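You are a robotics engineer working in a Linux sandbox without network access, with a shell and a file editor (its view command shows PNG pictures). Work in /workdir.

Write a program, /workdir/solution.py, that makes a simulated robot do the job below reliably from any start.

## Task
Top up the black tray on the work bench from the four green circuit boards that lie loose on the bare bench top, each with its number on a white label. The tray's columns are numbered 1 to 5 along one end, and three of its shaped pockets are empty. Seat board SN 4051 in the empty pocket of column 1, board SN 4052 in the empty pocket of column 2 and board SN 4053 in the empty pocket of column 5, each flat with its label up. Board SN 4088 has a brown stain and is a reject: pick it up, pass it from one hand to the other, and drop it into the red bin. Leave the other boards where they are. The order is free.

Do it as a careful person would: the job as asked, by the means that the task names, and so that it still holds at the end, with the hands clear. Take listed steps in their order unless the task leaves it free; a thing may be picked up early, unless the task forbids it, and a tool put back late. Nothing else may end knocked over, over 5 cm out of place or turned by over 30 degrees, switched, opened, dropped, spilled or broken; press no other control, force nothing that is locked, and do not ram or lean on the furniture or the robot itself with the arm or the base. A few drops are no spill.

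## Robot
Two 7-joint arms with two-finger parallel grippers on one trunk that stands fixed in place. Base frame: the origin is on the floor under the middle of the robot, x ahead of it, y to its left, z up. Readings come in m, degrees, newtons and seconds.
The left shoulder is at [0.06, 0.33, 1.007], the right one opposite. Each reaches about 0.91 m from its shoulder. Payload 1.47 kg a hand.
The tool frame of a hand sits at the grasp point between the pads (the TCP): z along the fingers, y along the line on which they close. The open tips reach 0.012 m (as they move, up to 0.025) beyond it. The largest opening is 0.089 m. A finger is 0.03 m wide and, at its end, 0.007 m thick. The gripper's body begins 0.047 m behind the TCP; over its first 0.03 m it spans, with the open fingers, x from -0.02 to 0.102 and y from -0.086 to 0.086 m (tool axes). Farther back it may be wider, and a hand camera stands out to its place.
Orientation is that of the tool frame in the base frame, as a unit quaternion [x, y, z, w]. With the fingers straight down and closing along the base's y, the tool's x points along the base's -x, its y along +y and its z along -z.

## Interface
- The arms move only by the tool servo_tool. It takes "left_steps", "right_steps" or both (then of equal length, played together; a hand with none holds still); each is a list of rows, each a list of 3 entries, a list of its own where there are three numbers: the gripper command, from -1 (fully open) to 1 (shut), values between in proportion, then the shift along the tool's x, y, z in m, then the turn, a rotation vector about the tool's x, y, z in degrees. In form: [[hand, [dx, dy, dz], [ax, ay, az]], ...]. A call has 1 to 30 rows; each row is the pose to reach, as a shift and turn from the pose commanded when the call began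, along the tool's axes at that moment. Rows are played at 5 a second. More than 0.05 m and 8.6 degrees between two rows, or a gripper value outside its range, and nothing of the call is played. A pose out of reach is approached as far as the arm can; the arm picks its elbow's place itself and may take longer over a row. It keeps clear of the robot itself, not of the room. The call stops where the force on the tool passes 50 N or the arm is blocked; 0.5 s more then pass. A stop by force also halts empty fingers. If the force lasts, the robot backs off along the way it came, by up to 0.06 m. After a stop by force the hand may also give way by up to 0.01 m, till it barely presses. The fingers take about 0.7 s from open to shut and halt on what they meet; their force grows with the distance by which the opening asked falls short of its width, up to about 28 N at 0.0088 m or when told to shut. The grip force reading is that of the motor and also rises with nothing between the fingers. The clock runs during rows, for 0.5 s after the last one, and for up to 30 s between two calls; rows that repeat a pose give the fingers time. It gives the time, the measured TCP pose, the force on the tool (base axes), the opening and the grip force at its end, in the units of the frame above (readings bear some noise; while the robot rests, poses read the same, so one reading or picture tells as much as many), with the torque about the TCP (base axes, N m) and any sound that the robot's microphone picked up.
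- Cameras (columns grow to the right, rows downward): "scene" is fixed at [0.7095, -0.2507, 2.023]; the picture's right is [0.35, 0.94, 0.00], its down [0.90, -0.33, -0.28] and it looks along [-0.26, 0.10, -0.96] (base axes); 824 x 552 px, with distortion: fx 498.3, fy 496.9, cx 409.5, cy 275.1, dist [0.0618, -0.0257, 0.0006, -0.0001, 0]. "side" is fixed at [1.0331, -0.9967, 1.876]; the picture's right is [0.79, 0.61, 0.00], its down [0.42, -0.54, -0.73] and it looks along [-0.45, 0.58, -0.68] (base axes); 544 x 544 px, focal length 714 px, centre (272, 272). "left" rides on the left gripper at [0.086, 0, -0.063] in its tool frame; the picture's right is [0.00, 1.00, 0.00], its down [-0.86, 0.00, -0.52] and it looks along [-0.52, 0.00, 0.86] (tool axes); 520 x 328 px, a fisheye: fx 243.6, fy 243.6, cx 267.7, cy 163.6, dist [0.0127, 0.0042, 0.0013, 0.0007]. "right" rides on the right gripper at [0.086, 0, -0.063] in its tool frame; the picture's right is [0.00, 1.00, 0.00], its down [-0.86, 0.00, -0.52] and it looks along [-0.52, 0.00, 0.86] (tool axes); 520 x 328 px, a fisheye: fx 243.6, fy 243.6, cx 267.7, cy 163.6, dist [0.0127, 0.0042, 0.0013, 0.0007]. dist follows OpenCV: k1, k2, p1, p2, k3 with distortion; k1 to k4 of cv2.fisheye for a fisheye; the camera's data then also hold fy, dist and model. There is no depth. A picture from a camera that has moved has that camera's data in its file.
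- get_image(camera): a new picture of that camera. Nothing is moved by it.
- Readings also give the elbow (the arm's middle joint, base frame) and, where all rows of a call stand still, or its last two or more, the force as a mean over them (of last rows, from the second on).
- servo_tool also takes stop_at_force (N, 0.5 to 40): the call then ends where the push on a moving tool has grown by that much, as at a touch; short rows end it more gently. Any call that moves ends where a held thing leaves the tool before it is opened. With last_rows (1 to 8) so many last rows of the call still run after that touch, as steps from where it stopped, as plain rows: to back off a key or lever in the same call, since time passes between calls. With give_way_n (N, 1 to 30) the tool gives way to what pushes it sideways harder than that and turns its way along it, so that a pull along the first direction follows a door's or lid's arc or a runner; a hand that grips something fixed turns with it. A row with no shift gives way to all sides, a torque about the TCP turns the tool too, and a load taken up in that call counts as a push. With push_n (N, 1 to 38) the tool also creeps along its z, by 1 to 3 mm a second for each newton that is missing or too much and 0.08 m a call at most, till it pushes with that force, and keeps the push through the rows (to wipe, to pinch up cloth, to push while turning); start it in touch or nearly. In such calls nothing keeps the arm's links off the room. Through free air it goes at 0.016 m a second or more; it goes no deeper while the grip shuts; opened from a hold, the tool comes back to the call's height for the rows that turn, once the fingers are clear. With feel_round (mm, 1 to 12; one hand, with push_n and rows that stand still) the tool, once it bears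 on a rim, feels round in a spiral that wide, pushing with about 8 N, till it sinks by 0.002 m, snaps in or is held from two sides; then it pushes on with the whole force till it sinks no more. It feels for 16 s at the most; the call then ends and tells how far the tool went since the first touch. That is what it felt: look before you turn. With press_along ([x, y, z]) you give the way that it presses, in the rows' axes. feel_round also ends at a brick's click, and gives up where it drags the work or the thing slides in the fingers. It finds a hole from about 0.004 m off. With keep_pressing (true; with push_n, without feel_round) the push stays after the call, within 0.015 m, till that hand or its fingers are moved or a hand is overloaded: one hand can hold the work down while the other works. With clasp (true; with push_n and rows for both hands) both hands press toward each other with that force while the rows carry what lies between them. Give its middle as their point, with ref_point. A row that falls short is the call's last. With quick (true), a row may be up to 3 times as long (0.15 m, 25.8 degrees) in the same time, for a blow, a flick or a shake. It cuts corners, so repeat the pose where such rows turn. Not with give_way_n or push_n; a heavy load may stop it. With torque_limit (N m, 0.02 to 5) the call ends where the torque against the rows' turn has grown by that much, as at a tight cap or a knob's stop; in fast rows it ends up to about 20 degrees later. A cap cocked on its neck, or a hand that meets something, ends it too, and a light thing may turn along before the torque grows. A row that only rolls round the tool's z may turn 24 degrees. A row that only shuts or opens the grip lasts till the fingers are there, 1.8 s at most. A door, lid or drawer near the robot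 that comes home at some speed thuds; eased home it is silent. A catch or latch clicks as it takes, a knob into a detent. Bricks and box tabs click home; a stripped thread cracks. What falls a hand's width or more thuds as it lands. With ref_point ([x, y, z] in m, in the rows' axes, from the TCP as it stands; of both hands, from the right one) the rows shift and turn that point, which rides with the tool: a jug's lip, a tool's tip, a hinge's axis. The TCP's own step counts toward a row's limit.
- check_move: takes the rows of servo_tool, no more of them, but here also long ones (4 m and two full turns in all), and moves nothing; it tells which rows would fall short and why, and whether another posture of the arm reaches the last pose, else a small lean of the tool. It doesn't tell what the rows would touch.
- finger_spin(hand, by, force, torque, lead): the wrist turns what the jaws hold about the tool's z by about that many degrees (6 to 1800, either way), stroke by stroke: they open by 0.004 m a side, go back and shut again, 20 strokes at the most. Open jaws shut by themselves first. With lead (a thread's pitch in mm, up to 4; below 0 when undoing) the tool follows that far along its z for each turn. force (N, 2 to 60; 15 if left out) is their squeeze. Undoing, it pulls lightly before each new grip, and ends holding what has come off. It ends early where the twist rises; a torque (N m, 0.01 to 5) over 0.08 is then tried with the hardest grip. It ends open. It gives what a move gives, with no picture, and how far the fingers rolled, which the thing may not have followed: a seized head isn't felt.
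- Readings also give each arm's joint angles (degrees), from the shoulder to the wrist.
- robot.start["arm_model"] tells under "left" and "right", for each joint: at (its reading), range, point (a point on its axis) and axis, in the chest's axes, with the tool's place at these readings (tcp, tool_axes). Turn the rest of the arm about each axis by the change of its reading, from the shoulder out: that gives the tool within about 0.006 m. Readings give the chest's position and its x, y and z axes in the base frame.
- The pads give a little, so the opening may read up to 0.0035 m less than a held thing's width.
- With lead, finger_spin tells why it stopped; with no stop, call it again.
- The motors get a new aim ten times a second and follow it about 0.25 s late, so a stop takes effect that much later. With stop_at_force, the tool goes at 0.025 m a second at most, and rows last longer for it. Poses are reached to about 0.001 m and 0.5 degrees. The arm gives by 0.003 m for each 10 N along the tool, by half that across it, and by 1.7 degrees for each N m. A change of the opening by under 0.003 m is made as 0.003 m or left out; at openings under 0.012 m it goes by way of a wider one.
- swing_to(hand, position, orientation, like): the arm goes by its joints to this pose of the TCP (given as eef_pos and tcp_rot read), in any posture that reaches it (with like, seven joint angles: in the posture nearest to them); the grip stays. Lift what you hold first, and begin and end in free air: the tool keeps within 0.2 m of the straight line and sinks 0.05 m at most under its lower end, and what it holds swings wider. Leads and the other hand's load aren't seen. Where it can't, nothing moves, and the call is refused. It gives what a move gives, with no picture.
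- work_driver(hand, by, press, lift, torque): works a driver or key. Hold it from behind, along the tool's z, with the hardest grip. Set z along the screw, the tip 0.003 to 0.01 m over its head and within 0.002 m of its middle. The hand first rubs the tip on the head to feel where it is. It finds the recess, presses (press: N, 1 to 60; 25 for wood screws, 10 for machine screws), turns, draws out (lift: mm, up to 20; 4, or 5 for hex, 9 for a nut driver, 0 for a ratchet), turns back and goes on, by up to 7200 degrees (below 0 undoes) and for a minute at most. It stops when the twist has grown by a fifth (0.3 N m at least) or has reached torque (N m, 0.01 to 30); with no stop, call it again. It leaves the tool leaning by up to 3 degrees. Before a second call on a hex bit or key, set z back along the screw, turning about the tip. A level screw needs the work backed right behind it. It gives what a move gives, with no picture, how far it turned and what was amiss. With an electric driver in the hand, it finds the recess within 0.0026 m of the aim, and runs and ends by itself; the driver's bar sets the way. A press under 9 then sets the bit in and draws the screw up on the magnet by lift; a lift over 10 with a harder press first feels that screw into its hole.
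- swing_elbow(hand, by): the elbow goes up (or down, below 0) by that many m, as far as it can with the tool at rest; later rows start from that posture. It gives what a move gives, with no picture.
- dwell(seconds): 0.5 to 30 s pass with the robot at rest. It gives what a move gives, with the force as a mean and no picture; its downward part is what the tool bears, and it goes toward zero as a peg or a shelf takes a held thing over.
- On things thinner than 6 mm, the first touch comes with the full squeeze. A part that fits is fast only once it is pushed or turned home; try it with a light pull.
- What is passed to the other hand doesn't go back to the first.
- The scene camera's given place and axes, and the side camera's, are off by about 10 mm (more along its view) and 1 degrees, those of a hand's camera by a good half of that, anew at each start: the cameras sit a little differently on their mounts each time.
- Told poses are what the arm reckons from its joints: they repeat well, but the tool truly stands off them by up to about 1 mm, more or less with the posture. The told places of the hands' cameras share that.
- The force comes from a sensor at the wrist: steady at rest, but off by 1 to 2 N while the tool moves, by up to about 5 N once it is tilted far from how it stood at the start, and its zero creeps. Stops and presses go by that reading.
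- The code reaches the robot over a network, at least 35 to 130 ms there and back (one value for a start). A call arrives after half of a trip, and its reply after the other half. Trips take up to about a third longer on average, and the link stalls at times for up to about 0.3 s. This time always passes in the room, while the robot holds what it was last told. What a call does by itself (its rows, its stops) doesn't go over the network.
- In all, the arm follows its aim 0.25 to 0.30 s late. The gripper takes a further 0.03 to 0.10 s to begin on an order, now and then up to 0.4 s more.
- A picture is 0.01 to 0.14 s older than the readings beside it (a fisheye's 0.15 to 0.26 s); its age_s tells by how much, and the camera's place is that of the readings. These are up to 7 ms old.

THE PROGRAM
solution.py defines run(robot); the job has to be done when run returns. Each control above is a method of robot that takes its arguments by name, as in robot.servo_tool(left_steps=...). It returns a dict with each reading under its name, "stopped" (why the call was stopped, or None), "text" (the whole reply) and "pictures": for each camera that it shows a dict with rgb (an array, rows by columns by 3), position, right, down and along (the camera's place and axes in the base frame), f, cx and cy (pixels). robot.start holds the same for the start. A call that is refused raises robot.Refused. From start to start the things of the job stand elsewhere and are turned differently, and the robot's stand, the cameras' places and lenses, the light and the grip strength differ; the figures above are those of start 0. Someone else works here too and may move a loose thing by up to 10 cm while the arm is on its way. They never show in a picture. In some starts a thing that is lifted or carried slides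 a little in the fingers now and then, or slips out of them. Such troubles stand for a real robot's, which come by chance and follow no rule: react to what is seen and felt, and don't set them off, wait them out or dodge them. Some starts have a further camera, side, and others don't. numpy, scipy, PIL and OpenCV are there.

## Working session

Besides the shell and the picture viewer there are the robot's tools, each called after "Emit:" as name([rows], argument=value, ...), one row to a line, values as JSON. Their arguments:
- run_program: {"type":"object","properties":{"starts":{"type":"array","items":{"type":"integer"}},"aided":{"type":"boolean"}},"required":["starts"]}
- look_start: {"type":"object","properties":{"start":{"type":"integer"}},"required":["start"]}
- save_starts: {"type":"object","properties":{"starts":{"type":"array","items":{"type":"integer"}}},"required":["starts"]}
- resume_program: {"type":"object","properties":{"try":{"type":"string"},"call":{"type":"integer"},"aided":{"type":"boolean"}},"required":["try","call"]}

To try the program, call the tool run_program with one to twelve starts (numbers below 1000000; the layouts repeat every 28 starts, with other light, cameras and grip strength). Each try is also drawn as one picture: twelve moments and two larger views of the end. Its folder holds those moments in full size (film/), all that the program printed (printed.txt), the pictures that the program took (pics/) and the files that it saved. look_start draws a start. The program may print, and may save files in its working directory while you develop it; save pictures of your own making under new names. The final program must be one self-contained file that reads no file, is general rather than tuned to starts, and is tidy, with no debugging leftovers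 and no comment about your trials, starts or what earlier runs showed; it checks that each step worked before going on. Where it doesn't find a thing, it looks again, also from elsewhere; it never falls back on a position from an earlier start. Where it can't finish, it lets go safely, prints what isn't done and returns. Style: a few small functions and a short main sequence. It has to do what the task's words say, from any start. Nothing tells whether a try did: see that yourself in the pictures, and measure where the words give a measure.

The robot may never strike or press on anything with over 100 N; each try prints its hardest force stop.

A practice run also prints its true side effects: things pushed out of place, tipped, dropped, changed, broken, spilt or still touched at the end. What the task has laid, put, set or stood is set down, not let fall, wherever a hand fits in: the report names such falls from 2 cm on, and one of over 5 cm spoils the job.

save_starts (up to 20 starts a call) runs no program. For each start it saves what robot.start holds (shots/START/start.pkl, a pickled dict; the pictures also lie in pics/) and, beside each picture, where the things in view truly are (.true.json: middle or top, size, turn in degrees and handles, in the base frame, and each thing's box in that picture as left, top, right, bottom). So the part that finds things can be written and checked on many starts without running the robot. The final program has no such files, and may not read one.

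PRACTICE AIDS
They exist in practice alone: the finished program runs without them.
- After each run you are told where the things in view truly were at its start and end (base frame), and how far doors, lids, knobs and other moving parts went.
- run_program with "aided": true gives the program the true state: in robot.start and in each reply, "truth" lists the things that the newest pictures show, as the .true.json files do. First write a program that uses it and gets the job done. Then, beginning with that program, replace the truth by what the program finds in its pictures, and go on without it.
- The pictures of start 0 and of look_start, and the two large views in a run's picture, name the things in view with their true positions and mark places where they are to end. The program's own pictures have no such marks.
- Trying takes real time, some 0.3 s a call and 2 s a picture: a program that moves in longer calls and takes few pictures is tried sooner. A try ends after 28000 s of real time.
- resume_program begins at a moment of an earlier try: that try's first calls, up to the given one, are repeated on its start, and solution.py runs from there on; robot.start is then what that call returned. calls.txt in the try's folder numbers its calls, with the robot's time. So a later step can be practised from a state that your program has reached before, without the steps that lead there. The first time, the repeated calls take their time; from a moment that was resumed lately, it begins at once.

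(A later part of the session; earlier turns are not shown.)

View /workdir/dev/v/g.png

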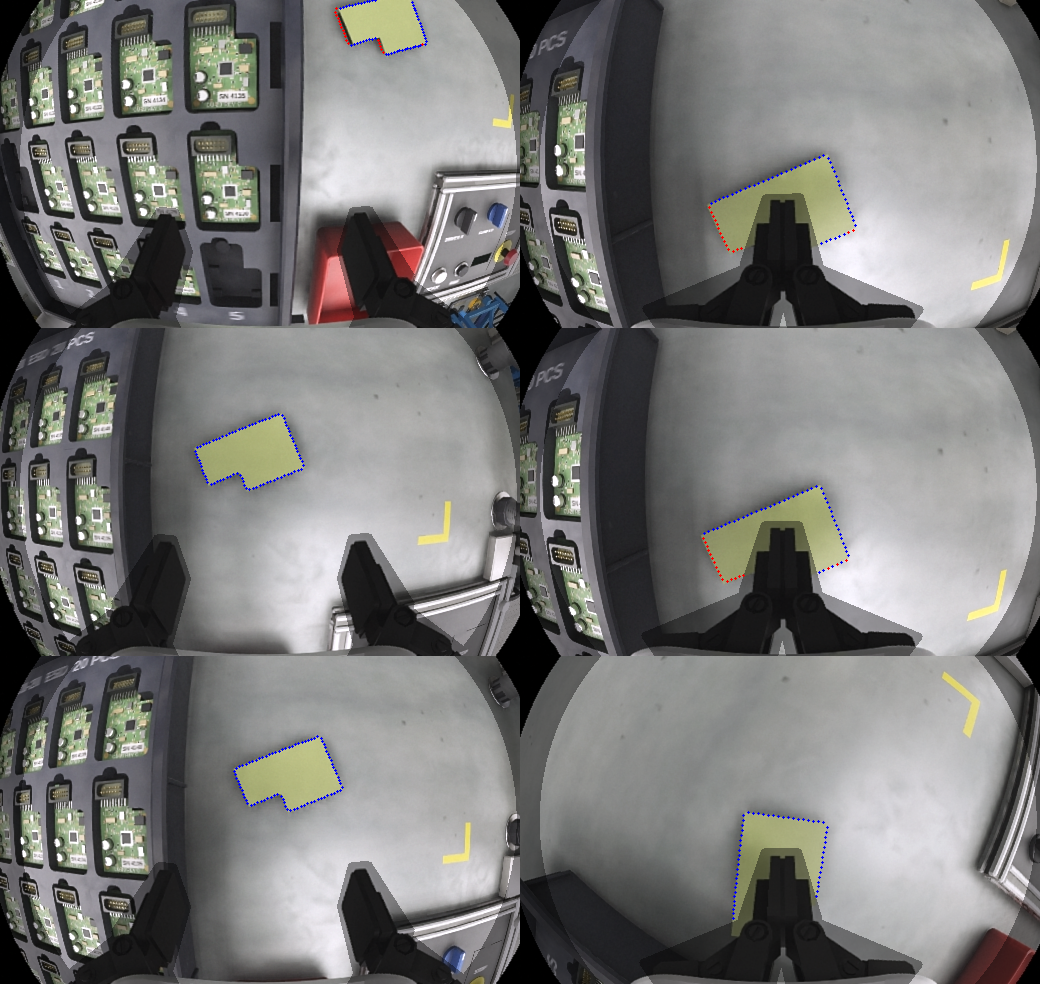

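```bash
cd /workdir; cat dev/mk.sh; wc -l dev/p*.py; cat dev/p0.py dev/p1.py
```

```text
cd /workdir/dev; cat p0.py p1.py p2.py p3.py p4.py p5.py > final.py; cat final.py w.py > ../solution.py; python -m pyflakes final.py 2>/dev/null; wc -l final.py
   64 dev/p0.py
  206 dev/p1.py
  226 dev/p2.py
  149 dev/p3.py
  162 dev/p4.py
  358 dev/p5.py
 1165 total
import collections
import functools
import itertools

import cv2
import numpy as np
from scipy.ndimage import gaussian_filter1d
from scipy.spatial.transform import Rotation

COLUMNS, REJECT = {"4051": 1, "4052": 2, "4053": 5}, "4088"
NUMBERS = [*COLUMNS, REJECT]
UP = np.array([0.0, 0.0, 1.0])


class Trouble(Exception):
    """A step did not work."""


# ---------------------------------------------------------------- poses

def pose(at=(0, 0, 0), turn=(0, 0, 0)):
    """4 x 4 pose from a place and a rotation vector in degrees."""
    out = np.eye(4)
    out[:3, :3] = Rotation.from_rotvec(turn, degrees=True).as_matrix()
    out[:3, 3] = at
    return out


def frame_of(x, y, z, at):
    return np.vstack([np.column_stack([x, y, z, at]), [0, 0, 0, 1]])


def turn_of(frame):
    return Rotation.from_matrix(frame[:3, :3]).as_rotvec(degrees=True)


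def heading(frame):
    return np.degrees(np.arctan2(frame[1, 0], frame[0, 0]))


def carry(frame, points):
    return np.asarray(points) @ frame[:3, :3].T + frame[:3, 3]


def carry_each(frames, points):
    return np.array([carry(frame, points) for frame in frames])


def gap(one, other):
    """Distance (m) and angle (degrees) between two poses."""
    step = inv(one) @ other
    return norm(step[:3, 3]), norm(turn_of(step))


def near(one, other, distance, angle):
    return np.all(np.less(gap(one, other), (distance, angle)))


def pointing_down(yaw, lean=0.0):
    """Tool turned so that its x has this heading; a lean lifts the camera's side."""
    return pose(turn=(0, 0, yaw)) @ pose(turn=(180, 0, 0)) @ pose(turn=(0, lean, 0))


inv, norm = np.linalg.inv, np.linalg.norm

# ---------------------------------------------------------------- moving

BENCH_HEIGHT, HEADROOM = 0.88, 0.11


def batches(path):
    return np.array_split(path, len(path) // 25 + 1)


def overhead(tools, room=HEADROOM):
    """The poses, each raised till the whole hand is above all that stands about."""
    tools = np.array(tools)
    tools[:, 2, 3] += (BENCH_HEIGHT + room - carry_each(tools, hand_points(0.04))[..., 2].min(1)).clip(0)
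    return tools


class Arm:
    """One arm: its readings, what it can reach, and its moves."""

    def __init__(self, robot, readings, bench, name):
        self.robot, self.readings, self.bench, self.name = robot, readings, bench, name
        model = robot.start["arm_model"][name]
        chest = frame_of(*robot.start["chest axes"], robot.start["chest position"])
        self.rest = np.radians(model["at"])
        self.limit = np.radians(model["range"]) + np.radians([8, -8])
        self.points = carry(chest, model["point"])
        axes = np.array(model["axis"]) @ chest[:3, :3].T
        self.axes = axes / norm(axes, axis=1, keepdims=True)
        self.home = chest @ frame_of(*model["tool_axes"], model["tcp"])
        self.shoulder, self.sense = self.points[0], self.axes[0, 2]
        self.grip, self.held, self.refuge = -1.0, None, None
        self.mount, self.gauged = np.eye(4), 0.0

    def read(self, what):
        return np.array(self.readings[f"{self.name}_{what}"])

    @property
    def tool(self):
        return pose(self.read("eef_pos"), Rotation.from_quat(self.read("tcp_rot")).as_rotvec(degrees=True))

    def polar(self, frame):
        """A tool pose as bearing, distance, height, two tilts and spin about the shoulder."""
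        x, y = frame[:2, 3] - self.shoulder[:2]
        bearing = np.degrees(np.arctan2(y, x))
        local = pose(turn=-bearing * UP) @ frame
        axis = np.cross(local[:3, 2], UP)
        tilt = axis / (norm(axis) + 1e-9) * np.degrees(np.arctan2(norm(axis), -local[2, 2]))
        return np.array([bearing, np.hypot(x, y), frame[2, 3], *tilt[:2], heading(pose(turn=-tilt) @ local)])

    def placed(self, bearing, distance, height, roll, pitch, spin):
        return pose((*self.shoulder[:2], height), bearing * UP) @ pose((distance, 0, 0), (roll, pitch, 0)) @ pointing_down(spin)

    def forward(self, joints):
        """Tool poses, joint places and joint axes for rows of joint angles."""
        frame = np.tile(np.eye(4), (len(joints), 1, 1))
        places, axes = [], []
        for point, axis, angle in zip(self.points, self.axes, (joints - self.rest).T):
            places.append(frame[:, :3, :3] @ point + frame[:, :3, 3])
            axes.append(frame[:, :3, :3] @ axis)
            link = np.tile(np.eye(4), (len(joints), 1, 1))
            link[:, :3, :3] = Rotation.from_rotvec(angle[:, None] * axis).as_matrix()
            link[:, :3, 3] = point - link[:, :3, :3] @ point
            frame = frame @ link
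        return frame @ self.home, np.stack(places, 1), np.stack(axes, 1)

    def solve(self, goals, joints):
        """Joint angles near the given ones that reach the goals, and whether they do."""
        for _ in range(20):
            tools, places, axes = self.forward(joints)
            twist = Rotation.from_matrix(goals[:, :3, :3] @ tools[:, :3, :3].transpose(0, 2, 1)).as_rotvec()
            error = np.hstack([goals[:, :3, 3] - tools[:, :3, 3], 0.2 * twist])
            slope = np.concatenate([np.cross(axes, tools[:, None, :3, 3] - places), 0.2 * axes], 2)
            pull = (slope @ error[..., None])[..., 0]
            slope[((joints <= self.limit[:, 0]) & (pull < 0)) | ((joints >= self.limit[:, 1]) & (pull > 0))] = 0
            step = (slope @ np.linalg.solve(slope.transpose(0, 2, 1) @ slope + 2e-4 * np.eye(6), error[..., None]))[..., 0]
            joints = np.clip(joints + step / np.maximum(1, np.abs(step).max(1, keepdims=True) / 0.4), *self.limit.T)
        return joints, norm(error, axis=1) < 5e-4

    def postures(self, goals):
        """For each goal, how awkward its easiest elbow-up posture is (infinite if there is none), and that posture."""
        seeds = [[self.sense * bearing - swivel, 30, swivel, 80, 0, 80, -self.sense * turn]
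                 for bearing, *_, spin in map(self.polar, goals) for swivel in (-40, 0, 40) for turn in (spin, -spin)]
        joints, reached = self.solve(np.repeat(goals, 6, 0), np.radians(seeds))
        elbow = self.forward(joints)[1][:, 3, 2] - self.shoulder[2]
        room = np.minimum(joints - self.limit[:, 0], self.limit[:, 1] - joints).min(1)
        cost = 4 * np.maximum(0, 0.3 - room) + 20 * np.maximum(0, 1 - joints[:, 3]) ** 2 + 0.3 * np.abs(joints[:, [2, 4]]).sum(1)
        cost = np.where(reached & (elbow > 0.08) & (joints[:, 3] > 0.58), cost, np.inf).reshape(-1, 6)
        return cost.min(1), np.degrees(joints[6 * np.arange(len(cost)) + cost.argmin(1)])

    def effort(self, tools):
        """How awkward it is to come down to each of these poses."""
        return self.postures(np.vstack([tools, overhead(tools)]))[0].reshape(2, -1).sum(0)

    def call(self, method, **arguments):
        reply = getattr(self.robot, method)(**arguments)
        self.readings.update(reply)
        if self.held is not None:
            self.bench.last_place = (self.tool @ self.held)[:3, 3]
            if self.read("opening") < 0.008 or "left the tool" in str(reply["stopped"]):
                self.held = None
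                raise Trouble(f"the board slipped out of the {self.name} hand")
        return reply["stopped"]

    def rows(self, path):
        ways = inv(self.tool) @ np.array(path)
        return {f"{self.name}_steps": [[self.grip, way[:3, 3].tolist(), turn_of(way).tolist()] for way in ways]}

    def move(self, goal, touch=None, **options):
        """Straight move; with touch it ends at that force, and the lighter that is, the slower it goes. Tells whether it got there."""
        start = self.tool
        way = inv(start) @ goal
        count = int(max(norm(way[:3, 3]) / (touch / 1000 if touch else 0.025), norm(turn_of(way)) / 6)) + 1
        path = [start @ pose(way[:3, 3] * k, turn_of(way) * k) for k in np.arange(1, count + 1) / count] + [goal]
        if touch:
            options["stop_at_force"] = touch
        return not any(self.call("servo_tool", **self.rows(part), **options) for part in batches(path))

    def set_opening(self, width):
        self.grip = float(np.clip(1 - width / 0.0445, -1, 1))
        self.call("servo_tool", **self.rows([self.tool] * 2))

    def take(self, board, width):
        self.set_opening(0)
        if abs(self.read("opening") - width) > 0.004:
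            raise Trouble(f"the {self.name} hand missed the board")
        self.held, self.refuge = inv(self.tool) @ board, self.tool

    def release(self, by=0.01):
        self.held = None
        self.set_opening(self.read("opening") + by)

    def arc(self, goal, via, lean):
        """A way round the shoulder that keeps the last joint in its range: high and drawn in when empty, else low."""
        start, end = self.polar(self.tool), self.polar(goal)
        for place, last_joint in ((start, self.read("joint angles")[6]), (end, self.postures([goal])[1][0, 6])):
            place[5] -= 360 * np.round((place[5] + self.sense * last_joint) / 360)
        start[4] -= lean
        done = np.linspace(np.zeros(6), np.ones(6), 200)
        if self.held is None:
            early, late = (slice(1, 5), 0) if end[1] < start[1] else (0, slice(1, 5))
            done[:, early], done[:, late] = 1 - (1 - done[:, early]) ** 2.5, done[:, late] ** 2.5
        path = np.array([self.placed(*between) for between in start + done * (end - start)])
        return overhead(path) if self.held is None else self.bench.low_way(path, self.held, via)

    def confirm(self, goal):
        if not near(self.tool, goal, 0.01, 3):
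            raise Trouble(f"the {self.name} hand did not get there")

    def travel(self, goal, via=None):
        """Up, leaning outward if the arm would else be too short, and across to above the goal."""
        for lean in (0, 8, 16, 24):
            path = self.arc(goal, via, lean)
            if near(self.tool, path[0], 0.003, 1) or np.isfinite(self.postures(path[:1])[0][0]):
                break
        else:
            path = self.arc(goal, via, 0)
        if not near(self.tool, path[0], 0.003, 1):
            self.move(path[0])
            self.confirm(path[0])
        if near(self.tool, path[-1], 0.003, 1):
            return
        rows = np.cumsum([np.max(np.divide(gap(one, other), (0.032, 6))) for one, other in zip(path, path[1:])])
        for part in batches([*path[1:][np.diff(rows.astype(int), prepend=0) > 0], path[-1], path[-1]]):
            if "every row is in reach" not in self.robot.check_move(**self.rows(part))["text"]:
                self.swing(path[-1])
                break
            if self.call("servo_tool", **self.rows(part)):
                break
        self.confirm(path[-1])

    def swing(self, goal):
        """Goes by the joints, high up, where no smooth way leads to the goal."""
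        start, end = overhead([self.tool, goal], HEADROOM + 0.08)
        self.move(start)
        self.confirm(overhead([self.tool])[0])
        self.call("swing_to", hand=self.name, position=end[:3, 3].tolist(),
                  orientation=Rotation.from_matrix(end[:3, :3]).as_quat().tolist(), like=self.postures([end])[1][0].tolist())
        self.move(goal)

    def reach(self, goal):
        """Travels, raises the elbow if it hangs low, and comes gently down to the goal."""
        self.travel(goal)
        if self.held is None and self.read("elbow")[2] < self.shoulder[2] + 0.11:
            self.call("swing_elbow", hand=self.name, by=0.1)
        if not near(self.tool, goal, 0.002, 1) and not self.move(goal, touch=4) and not near(self.tool, goal, 0.004, 3):
            raise Trouble(f"something is in the {self.name} hand's way")

    def look(self):
        """A picture of the hand's camera, whose mount is gauged by where it shows the open fingers."""
        picture = self.robot.get_image(camera=self.name)["pictures"][self.name]
        view, opening = View(picture), self.read("opening")
        if opening > 0.085:
            fingers, share = view.fit(finger_edges(opening), self.tool, [6, 6, 6, 0.3, 0.3, 0.6], (20, 12, 6, 3, 2))
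            if share > self.gauged:
                self.mount, self.gauged = inv(view.camera) @ self.tool @ inv(fingers) @ view.camera, share
        view.camera = view.camera @ self.mount
        view.hide(self.tool, hand_blocks(opening)[:4])
        return view

    def check_hold(self):
        """Measures how the board sits in the fingers; gives the picture."""
        view, pivot = self.look(), pose((0, 0, 0.02))
        guesses = [self.tool @ pivot @ pose(turn=(0, droop, 0)) @ inv(pivot) @ self.held for droop in (0, -10, 10, -22, 22)]
        self.held = inv(self.tool) @ fit_board(view, guesses)
        return view
```

```bash
cd /workdir; cat dev/p2.py dev/p3.py
```

```text
# ---------------------------------------------------------------- shapes

LIGHT, GREEN = np.array([0.3, 0.4, 0.3]), np.array([-1.0, 2.0, -1.0])
BOARD, TRAY, BIN = (0.092, 0.058, 0.0136), (0.58, 0.42, 0.075), (0.16, 0.115, 0.06)
BOARD_CORNERS = np.array(list(itertools.product((-0.5, 0, 0.5), (-0.5, 0.5), (0, 1)))) * BOARD
PCB, CONNECTOR = 0.0016, (-0.034, -0.01)
OUTLINE = [(46, -29), (46, 29), (-13, 29), (-13, 10), (-46, 10), (-46, -29)]
POCKET = [(48.3, -31), (48.3, 31), (-16, 31), (-16, 12), (-48.3, 12), (-48.3, -31)]
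PLATE, SEAT = 0.014, 0.031
CAMERA = np.array([0.086, 0, -0.063])
CELLS = {(row, column): pose((0.168 - 0.112 * row, 0.0735 * (column - 3), 0))
         for row in range(4) for column in range(1, 6)}


def rectangle(x0, x1, y0, y1):
    return [(x1, y0), (x1, y1), (x0, y1), (x0, y0)]


def disc(x, y, radius):
    return [(x + radius * np.cos(a), y + radius * np.sin(a)) for a in np.arange(8) * np.pi / 4]


# What is on a board: outline (mm), height (mm), brightness.
PARTS = {"label": (rectangle(31.8, 40.8, -5, 21), 1.7, 1.0),
         "pins": (rectangle(5.6, 19, -3.6, 9.8), 1.8, 0.95),
         "chip": (rectangle(7.1, 17.5, -2.1, 8.3), 2.6, 0.3),
         "coil": (rectangle(-9.5, -0.5, 14.8, 25.3), 5.0, 0.3),
         "resistor": (rectangle(-8.6, -3.2, -19.7, -7.7), 3.0, 0.85),
         "diode": (rectangle(8.4, 14.8, 15.5, 23.7), 3.5, 0.85),
         "fuse": (rectangle(24.3, 28.3, -7.7, 0.3), 3.0, 0.85),
         "crystal": (rectangle(20, 28.3, 18.3, 22.5), 4.0, 0.95),
         "pad": (disc(41, -24, 3.1), 1.6, 0.85),
         "other pad": (disc(41, 24, 3.1), 1.6, 0.85),
         "can": (disc(18.6, -18.9, 5.5), 9.0, 0.8),
         "other can": (disc(34.3, -16.7, 5.5), 9.0, 0.8),
         "connector": (rectangle(-44.5, -25.5, -27.5, 7.5), 13.6, 0.25)}

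# Digits as pen strokes, in tenths of a millimetre.
STROKES = {"0": [0, 18, 7, 14, 10, 5, 10, -5, 7, -14, 0, -18, -7, -14, -10, -5, -10, 5, -7, 14, 0, 18],
           "1": [-9, 11, 1, 18, 1, -17, -10, -17, 13, -17],
           "2": [-10, 11, -6, 17, 1, 18, 7, 16, 10, 9, 7, 2, -6, -9, -10, -17, 13, -17],
           "3": [-10, 11, -6, 17, 1, 18, 7, 16, 9, 9, 5, 2, -3, 1, 6, 0, 11, -8, 8, -15, 0, -18, -7, -16, -11, -10],
           "5": [11, 18, -7, 18, -9, 0, -3, 4, 5, 4, 10, -2, 11, -8, 7, -15, 0, -18, -7, -16, -11, -11],
           "8": [0, 1, 7, 4, 9, 10, 6, 16, 0, 18, -6, 16, -9, 10, -7, 4, 7, -1, 10, -8, 7, -15, 0, -18, -7, -15, -10, -8, -7, -1, 0, 1]}


def edges(corners, height, colour, spacing, margin=0.0):
    """Rows of point, direction, outward normal and colour change along a flat polygon (mm)."""
    rows = []
    corners = np.array([(x, y, height) for x, y in corners]) / 1000
    for one, other in zip(corners, np.roll(corners, -1, 0)):
        length = norm(other - one) * 1000
        along = (other - one) / norm(other - one)
        count = max(1, round((length - 2 * margin) / spacing))
        for far in margin + (np.arange(count) + 0.5) / count * (length - 2 * margin):
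            rows.append([one + along * far / 1000, along, np.cross(along, UP), colour])
    return np.array(rows)


def board_edges():
    rim = edges(OUTLINE, 1.6, -GREEN, 3.5, 1)
    rows = [rim[rim[:, 0, 0] > -0.02]]
    for name, colour in (("label", GREEN), ("pins", GREEN), ("chip", LIGHT), ("coil", LIGHT), ("resistor", GREEN),
                         ("diode", GREEN), ("fuse", GREEN), ("pad", np.array([-1.5, 0.5, 1])), ("other pad", np.array([-1.5, 0.5, 1]))):
        rows.append(edges(*PARTS[name][:2], colour, 3, 0.5))
    return np.vstack(rows)


def tray_edges():
    rim = edges(POCKET, 1000 * PLATE, 2 * LIGHT, 7, 4)
    rim = rim[norm(rim[:, 0, :2] - (-0.048, CONNECTOR[1]), axis=1) > 0.011]
    return np.vstack([rim + [cell[:3, 3], [0] * 3, [0] * 3, [0] * 3] for cell in CELLS.values()])


def box_gap(points, frame, size, wall=np.inf):
    """How far the points keep from a box on the frame's plane, or from its walls: sideways, and upward."""
    local = carry(inv(frame), points)
    out = np.abs(local[..., :2]) - np.divide(size[:2], 2)
    beside = norm(out.clip(0), axis=-1) + out.max(-1).clip(max=0)
    return np.maximum(beside, -wall - beside), local[..., 2] - size[2]


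def grid_points(half, cell):
    """Points of a grid on the plane z = 0, this far to each side of the origin."""
    x, y = np.meshgrid(*(np.arange(-round(h / cell), round(h / cell) + 1) * cell for h in half))
    return np.dstack([x, y, 0 * x])


def tip_reach(opening):
    """How far the finger tips stand beyond the TCP."""
    return np.sqrt(0.055 ** 2 - (opening / 2 - 0.009) ** 2) - 0.03


def finger_edges(opening):
    half, tip = opening / 2, tip_reach(opening) - 0.0027
    rows = []
    for side in (-1, 1):
        x, y, z = np.eye(3) * [1, side, 1]
        for k in np.linspace(0, 1, 6):
            rows += [[0.016 * x + (half + 0.0068) * y + (tip - 0.002 - 0.007 * k) * z, z, y, LIGHT],
                     [0.016 * x + (half + 0.0035 + 0.0025 * k) * y + tip * z, y, z, LIGHT],
                     [-0.0144 * x + (half + 0.0002) * y + (tip - 0.006 - 0.022 * k) * z, z, -y, LIGHT],
                     [(0.01 - 0.02 * k) * x + half * y + (tip + 0.00127) * z, x, -y, LIGHT]]
    return np.array(rows)


def hand_blocks(opening):
    """The hand as convex blocks, each given by its corners in the tool frame; the fingers come first."""
    half, tip = opening / 2, tip_reach(opening)
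    root = [(half, tip - 0.042), (half + 0.015, tip - 0.042)]
    finger = root + [(half, tip), (half + 0.009, tip)]
    link = root + [(0.051 + 0.8 * half, tip - 0.066 - 0.35 * half), (0.012, -0.08)]
    blocks = [[(x, side * y, z) for x in (-width, width) for y, z in section]
              for width, section in ((0.016, finger), (0.013, link)) for side in (-1, 1)]
    blocks.append([(x, y, z) for width, z in ((0.022, -0.047), (0.05, -0.22)) for x in (-width, width) for y in (-0.05, 0.05)])
    for x, z in (((-0.058, -0.03), (-0.08, -0.12)), ((0.07, 0.105), (-0.06, -0.1))):
        blocks.append(list(itertools.product(x, (-0.02, 0.02), z)))
    return np.array(blocks)


@functools.cache
def hand_points(opening):
    blocks = hand_blocks(opening)
    one, other = np.triu_indices(8, 1)
    return np.concatenate([blocks] + [blocks[:, one] * k + blocks[:, other] * (1 - k) for k in (0.3, 0.7)], 1).reshape(-1, 3)


BOARD_EDGES, BACK_EDGES, TRAY_EDGES = board_edges(), edges(OUTLINE, 0, -GREEN, 3.5, 1), tray_edges()


# ---------------------------------------------------------------- seeing

class View:
    """A picture, its colour cast taken out, with its camera."""

    def __init__(self, picture, mount=np.eye(4)):
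        self.lens = picture
        self.camera = frame_of(*(picture[key] for key in ("right", "down", "along", "position"))) @ mount
        rgb = picture["rgb"].astype(np.float32)
        light = rgb.mean(2)
        bright = (light > np.percentile(light, 50)) & (rgb.max(2) < 250)
        cast = np.median(rgb[bright] / light[bright, None], 0)
        self.rgb = rgb / (cast * np.percentile(light, 90)).astype(np.float32)
        self.clear = np.ones(light.shape, np.uint8)
        if picture.get("model") == "fisheye":
            rows, columns = np.indices(light.shape)
            self.clear[np.hypot(columns - picture["cx"], rows - picture["cy"]) > 1.02 * picture["f"]] = 0

    def project(self, points):
        x, y, z = np.moveaxis(carry(inv(self.camera), points), -1, 0)
        lens = self.lens
        k = lens.get("dist", np.zeros(5))
        if lens.get("model") == "fisheye":
            off = np.hypot(x, y) + 1e-9
            angle = np.arctan2(off, z)
            scale = angle * np.polyval([*k[::-1], 1], angle ** 2) / off
            u, v = x * scale, y * scale
        else:
            x, y = x / z, y / z
            square = x * x + y * y
            scale = np.polyval([k[4], k[1], k[0], 1], np.minimum(square, 1.5))
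            u = x * scale + 2 * k[2] * x * y + k[3] * (square + 2 * x * x)
            v = y * scale + 2 * k[3] * x * y + k[2] * (square + 2 * y * y)
        return np.stack([lens["cx"] + lens["f"] * u, lens["cy"] + lens.get("fy", lens["f"]) * v], -1)

    def hide(self, frame, blocks):
        """Marks what these blocks cover as unseen."""
        for block in blocks:
            hull = cv2.convexHull(self.project(carry(frame, block)).round().astype(np.int32))
            cv2.fillConvexPoly(self.clear, hull, 0)
            cv2.polylines(self.clear, [hull], True, 0, 5)

    def sample(self, pixels):
        """Colours at a grid of pixels, and whether they are seen."""
        pixels = pixels.astype(np.float32)
        return cv2.remap(self.rgb, pixels, None, cv2.INTER_CUBIC), cv2.remap(self.clear, pixels, None, cv2.INTER_NEAREST) > 0

    def faces(self, frame):
        return carry(inv(frame), self.camera[:3, 3])[2] > 0

    def sees(self, points):
        return self.sample(self.project(points)[None])[1][0]

    def flat(self, frame, half, cell):
        """The picture as it lies on the frame's plane: columns along its x, rows along its y."""
        return self.sample(self.project(carry(frame, grid_points(half, cell))))

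    def edge_offsets(self, model, frame, reach):
        """For each edge point: its pixel normal, how far along it the edge is seen, its strength, whether in view."""
        at, ahead, outside = (self.project(carry(frame, model[:, 0] + 0.001 * way)) for way in (0, model[:, 1], model[:, 2]))
        along = (ahead - at) / norm(ahead - at, axis=1, keepdims=True)
        normal = along[:, ::-1] * [1, -1]
        size = ((outside - at) * normal).sum(1)
        normal *= np.sign(size)[:, None]
        steps = np.arange(-reach - 2, reach + 2.1, 0.5)
        line = at[:, None] + steps[:, None] * normal[:, None]
        colours = sum(self.sample(line + side * along[:, None])[0] for side in (-1, 0, 1)) / 3
        rise = np.gradient(gaussian_filter1d((colours @ model[:, 3, :, None])[..., 0], 1.5, mode="nearest"), axis=1)
        best = 3 + (rise * np.exp(-0.25 * (steps / reach) ** 2))[:, 3:-3].argmax(1)
        before, peak, after = (rise[np.arange(len(at)), best + k] for k in (-1, 0, 1))
        offset = steps[best] + np.clip(0.25 * (after - before) / np.maximum(2 * peak - before - after, 1e-6), -0.5, 0.5)
        return normal, offset, peak, self.sample(at[None])[1][0] & (np.abs(size) > 0.2)

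    def fit(self, model, guess, slack, reaches=(6, 4, 2.5, 2)):
        """The pose near the guess at which the model's edges lie on the picture's, and the share that do.

        slack: how far the guess may be off along (mm) and about (degrees) its axes."""
        def placed(change):
            return guess @ pose(change[:3] / 1000, change[3:])

        change = np.zeros(6)
        prior = np.diag(1 / np.square(slack))
        for reach in reaches:
            normal, offset, strength, seen = self.edge_offsets(model, placed(change), reach)
            if seen.sum() < 20:
                return guess, 0.0
            across = [(self.project(carry(placed(change + d), model[:, 0])) * normal).sum(1) for d in np.vstack([np.zeros(6), 0.1 * np.eye(6)])]
            slope = (np.array(across[1:]) - across[0]).T / 0.1
            trust = seen * np.clip(strength / 0.012 - 0.25, 0, 1)
            step = np.zeros(6)
            for width in np.geomspace(reach, reach / 4, 8):
                weight = trust / (1 + ((offset - slope @ step) / width) ** 2) ** 2
                step = np.linalg.solve((slope.T * weight) @ slope + prior, (slope.T * weight) @ offset - prior @ change)
            change = change + step
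        return placed(change), (trust * (np.abs(offset - slope @ step) < 0.9)).sum() / seen.sum()

def blur(picture, width):
    return cv2.GaussianBlur(picture, (0, 0), width)


@functools.cache
def board_templates(cell, step, label_side):
    """A board at each turn: its greenness, its brightness, and what it covers."""
    middle, half = 150, round(0.057 / cell)
    top = np.zeros((2 * middle + 1, 2 * middle + 1, 3), np.float32)
    for corners, colour in [(OUTLINE, (1, 0.65, 1))] + [(corners, (0, light, 1)) for corners, _, light in PARTS.values() if label_side]:
        cv2.fillPoly(top, [np.round(2 * np.array(corners) + middle).astype(np.int32)], colour)
    top = blur(top, 1600 * cell)
    turned = []
    for turn in range(0, 360, step):
        warp = cv2.getRotationMatrix2D((middle, middle), -turn, 0.0005 / cell)
        warp[:, 2] += half - middle
        turned.append(cv2.warpAffine(top, warp, (2 * half + 1, 2 * half + 1)))
    green, light, cover = np.moveaxis(turned, -1, 0)
    return green, light / np.maximum(cover, 0.01), cover


def likeness(patches, templates, weights):
    """Weighted correlation of each patch with each template."""
    patches, templates, weights = (np.reshape(stack, (len(stack), np.size(templates[0]))) for stack in (patches, templates, weights))
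    weights = weights / weights.sum(1, keepdims=True)
    templates = templates - (templates * weights).sum(1, keepdims=True)
    spread = np.square(patches) @ weights.T - np.square(patches @ weights.T)
    return patches @ (templates * weights).T / np.sqrt((spread + 2e-4) * (np.square(templates) * weights).sum(1))


def spot_boards(view, plane, half, least=0.55):
    """Rough poses of the boards that lie on this plane round its origin, the clearest first."""
    cell, step = 0.003, 6
    green, light, cover = board_templates(cell, step, view.faces(plane))
    rim = len(cover[0]) // 2
    colours, seen = view.flat(plane @ pose(PCB * UP), np.ceil(np.divide(half, cell) + rim) * cell, cell / 2)
    colours = blur(colours * seen[..., None], 1)[::2, ::2]
    maps = np.float32([colours @ GREEN / (blur(colours @ LIGHT, 3) + 0.1), colours @ LIGHT])
    greenish = (blur(maps[0], 5) - blur(maps[0], 16) > 0.012) & (cv2.dilate(blur(maps[0], 3), np.ones((25, 25))) < 0.6)
    rows, columns = np.nonzero(greenish[rim:-rim, rim:-rim])
    patches = np.lib.stride_tricks.sliding_window_view(maps, cover[0].shape, (1, 2))[:, rows, columns]
    scores = likeness(patches[0], green, np.array([cv2.dilate(one, np.ones((5, 5))) for one in cover]))
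    if view.faces(plane):
        scores = np.minimum(scores, likeness(patches[1], light, cover ** 4))
    places = cell * np.column_stack([columns + rim - maps.shape[2] // 2, rows + rim - maps.shape[1] // 2, 0 * rows])
    boards = []
    while len(rows) and scores.max() > least:
        place, turn = np.unravel_index(scores.argmax(), scores.shape)
        boards.append(plane @ pose(places[place], turn * step * UP))
        scores[norm(places - places[place], axis=1) < 0.035] = 0
    return boards


def spot_tray(view, plane, half):
    """Rough pose of the tray, from the grid of its boards, whose size also corrects the camera's distance."""
    boards = spot_boards(view, plane, half)
    places = np.array([board[:3, 3] for board in boards])
    cells = np.array([cell[:3, 3] for cell in CELLS.values()])
    votes = []
    for board, cell in itertools.product(boards, CELLS.values()):
        expected = carry(board @ inv(cell), cells)
        apart = norm(expected[:, None] - places, axis=2)
        filled = apart.min(1) < 0.025
        votes.append((filled.sum() - 0.7 * (view.sees(expected) & ~filled).sum(), filled, apart.argmin(1)))
    if not votes or max(vote[0] for vote in votes) < 4:
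        raise Trouble("the tray is not in view")
    _, filled, nearest = max(votes, key=lambda vote: vote[0])
    warp = cv2.estimateAffinePartial2D(cells[filled, :2].copy(), places[nearest[filled], :2].copy(), ransacReprojThreshold=0.012)[0]
    middle = np.append(warp[:, 2], plane[2, 3])
    view.camera[:3, 3] = middle + (view.camera[:3, 3] - middle) / norm(warp[:, 0])
    return pose(middle, heading(warp) * UP)


def spot_bin(view, centre, half):
    """Pose of the red bin's foot, x along its length."""
    cell, turns = 0.003, np.arange(0, 180, 4)
    colours, seen = view.flat(pose(centre + BIN[2] * UP), half, cell)
    colours = blur(colours, 1)
    red = np.uint8(seen & (colours[..., 0] - colours[..., 1:].max(2) > 0.25 * colours[..., 0] + 0.03))
    red = np.float32(np.where(cv2.morphologyEx(red, cv2.MORPH_CLOSE, np.ones((25, 25))), 1, -1 * seen))
    around = grid_points((0.105, 0.105), cell)
    scores = np.array([cv2.filter2D(red, -1, np.float32(box_gap(around, pose(turn=turn * UP), BIN)[0] < 0), borderType=cv2.BORDER_CONSTANT) for turn in turns])
    if scores.max() * cell ** 2 < 0.3 * BIN[0] * BIN[1]:
        raise Trouble("the red bin is not in view")
    turn, row, column = np.unravel_index(scores.argmax(), scores.shape)
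    return pose(centre + cell * np.array([column - red.shape[1] // 2, row - red.shape[0] // 2, 0]), turns[turn] * UP)


def fit_tray(view, rough):
    """The pose of the tray near this one, from the pocket rims whose inner wall the camera sees."""
    toward = carry(inv(rough), view.camera[:3, 3]) - TRAY_EDGES[:, 0]
    rims = TRAY_EDGES[(toward * TRAY_EDGES[:, 2]).sum(1) < 0.15 * toward[:, 2]]
    for along, across, enough in ((0, 0, 0.8), (4, 2, 0.7)):
        guesses = [rough @ pose((0.009 * x, 0.012 * y, 0)) for x in range(-along, along + 1) for y in range(-across, across + 1)]
        tray, share = max((view.fit(rims, guess, [8, 8, 15, 1, 1, 2], (10, 6, 4, 2.5, 2)) for guess in guesses), key=lambda fit: fit[1])
        if share > enough:
            return view.fit(rims, tray, [8, 8, 8, 1, 1, 2], (3, 2))[0]
    raise Trouble("the tray is not where it was expected")


def green_area(view, frame, half):
    """How many square centimetres of this rectangle show the green of a board."""
    colours, seen = view.flat(frame, half, 0.002)
    return 0.04 * (seen & (blur(colours, 1) @ GREEN > 0.15 * blur(colours, 1) @ LIGHT + 0.03)).sum()


def match_board(view, guess):
    """The board's pose near this guess that suits the picture best, and how well it does."""
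    if view.faces(guess):
        board, _ = view.fit(BOARD_EDGES, guess, [5, 5, 6, 6, 6, 5], (14, 10, 6, 4, 2.5, 2))
        return view.fit(BOARD_EDGES, board, [5, 5, 5, 4, 4, 5], (3, 2))
    board, share = view.fit(BACK_EDGES, guess, [5, 5, 0.5, 0.5, 0.5, 5], (14, 10, 6, 4, 2.5, 2))
    return board, share * green_area(view, board @ pose((0.016, 0, 0)), (0.024, 0.024)) / 25 - 0.15


def fit_board(view, guesses):
    """The pose of the board that the picture shows near one of these poses."""
    board, share = max((match_board(view, guess) for guess in guesses), key=lambda fit: fit[1])
    if share < 0.5:
        raise Trouble("the board is not where it was expected")
    return board


def read_label(view, board):
    """For each number, how badly it fits the board's label and stain; a far view counts for little."""
    label, seen = view.flat(board @ pose((0.036, 0.0144, PCB), 90 * UP), (0.0052, 0.0031), 0.0001)
    chip, chip_seen = view.flat(board @ pose((0.0123, 0.0031, 0.0026)), (0.004, 0.004), 0.001)
    stained = (chip[..., 0] - chip[..., 2]).mean() > 0.25 * chip.mean()
    weight = np.clip((0.19 - gap(view.camera, board @ pose((0.036, 0.0144, 0)))[0]) / 0.05, 0.2, 1)
    misfits = []
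    for number in NUMBERS:
        ink = np.zeros(seen.shape, np.float32)
        cv2.polylines(ink, [np.reshape(STROKES[digit], (-1, 2)) + (x, 31) for digit, x in zip(number[1:], (19, 52, 85))], False, 1, 4)
        match = max(cv2.matchTemplate(np.float32(-label @ LIGHT), blur(ink, width)[5:-5, 12:-4], cv2.TM_CCOEFF_NORMED).max() for width in (2.5, 3.5, 4.5, 6))
        misfits.append(seen.all() * weight * np.log(1 - match ** 2) + chip_seen.all() * (stained != (number == REJECT)))
    return np.array(misfits)


def empty_pockets(view, tray):
    """For each board that is to be seated, the cell of its column that shows no board."""
    pockets = {}
    for number, column in COLUMNS.items():
        places = [tray @ CELLS[row, column] @ pose((0.016, 0, 0)) for row in range(4)]
        empty = [row for row, place in enumerate(places) if view.sees(place[None, :3, 3]) and green_area(view, place, (0.024, 0.024)) < 1.2]
        if len(empty) != 1:
            raise Trouble(f"column {column} does not show one empty pocket")
        pockets[number] = empty[0], column
    return pockets
```

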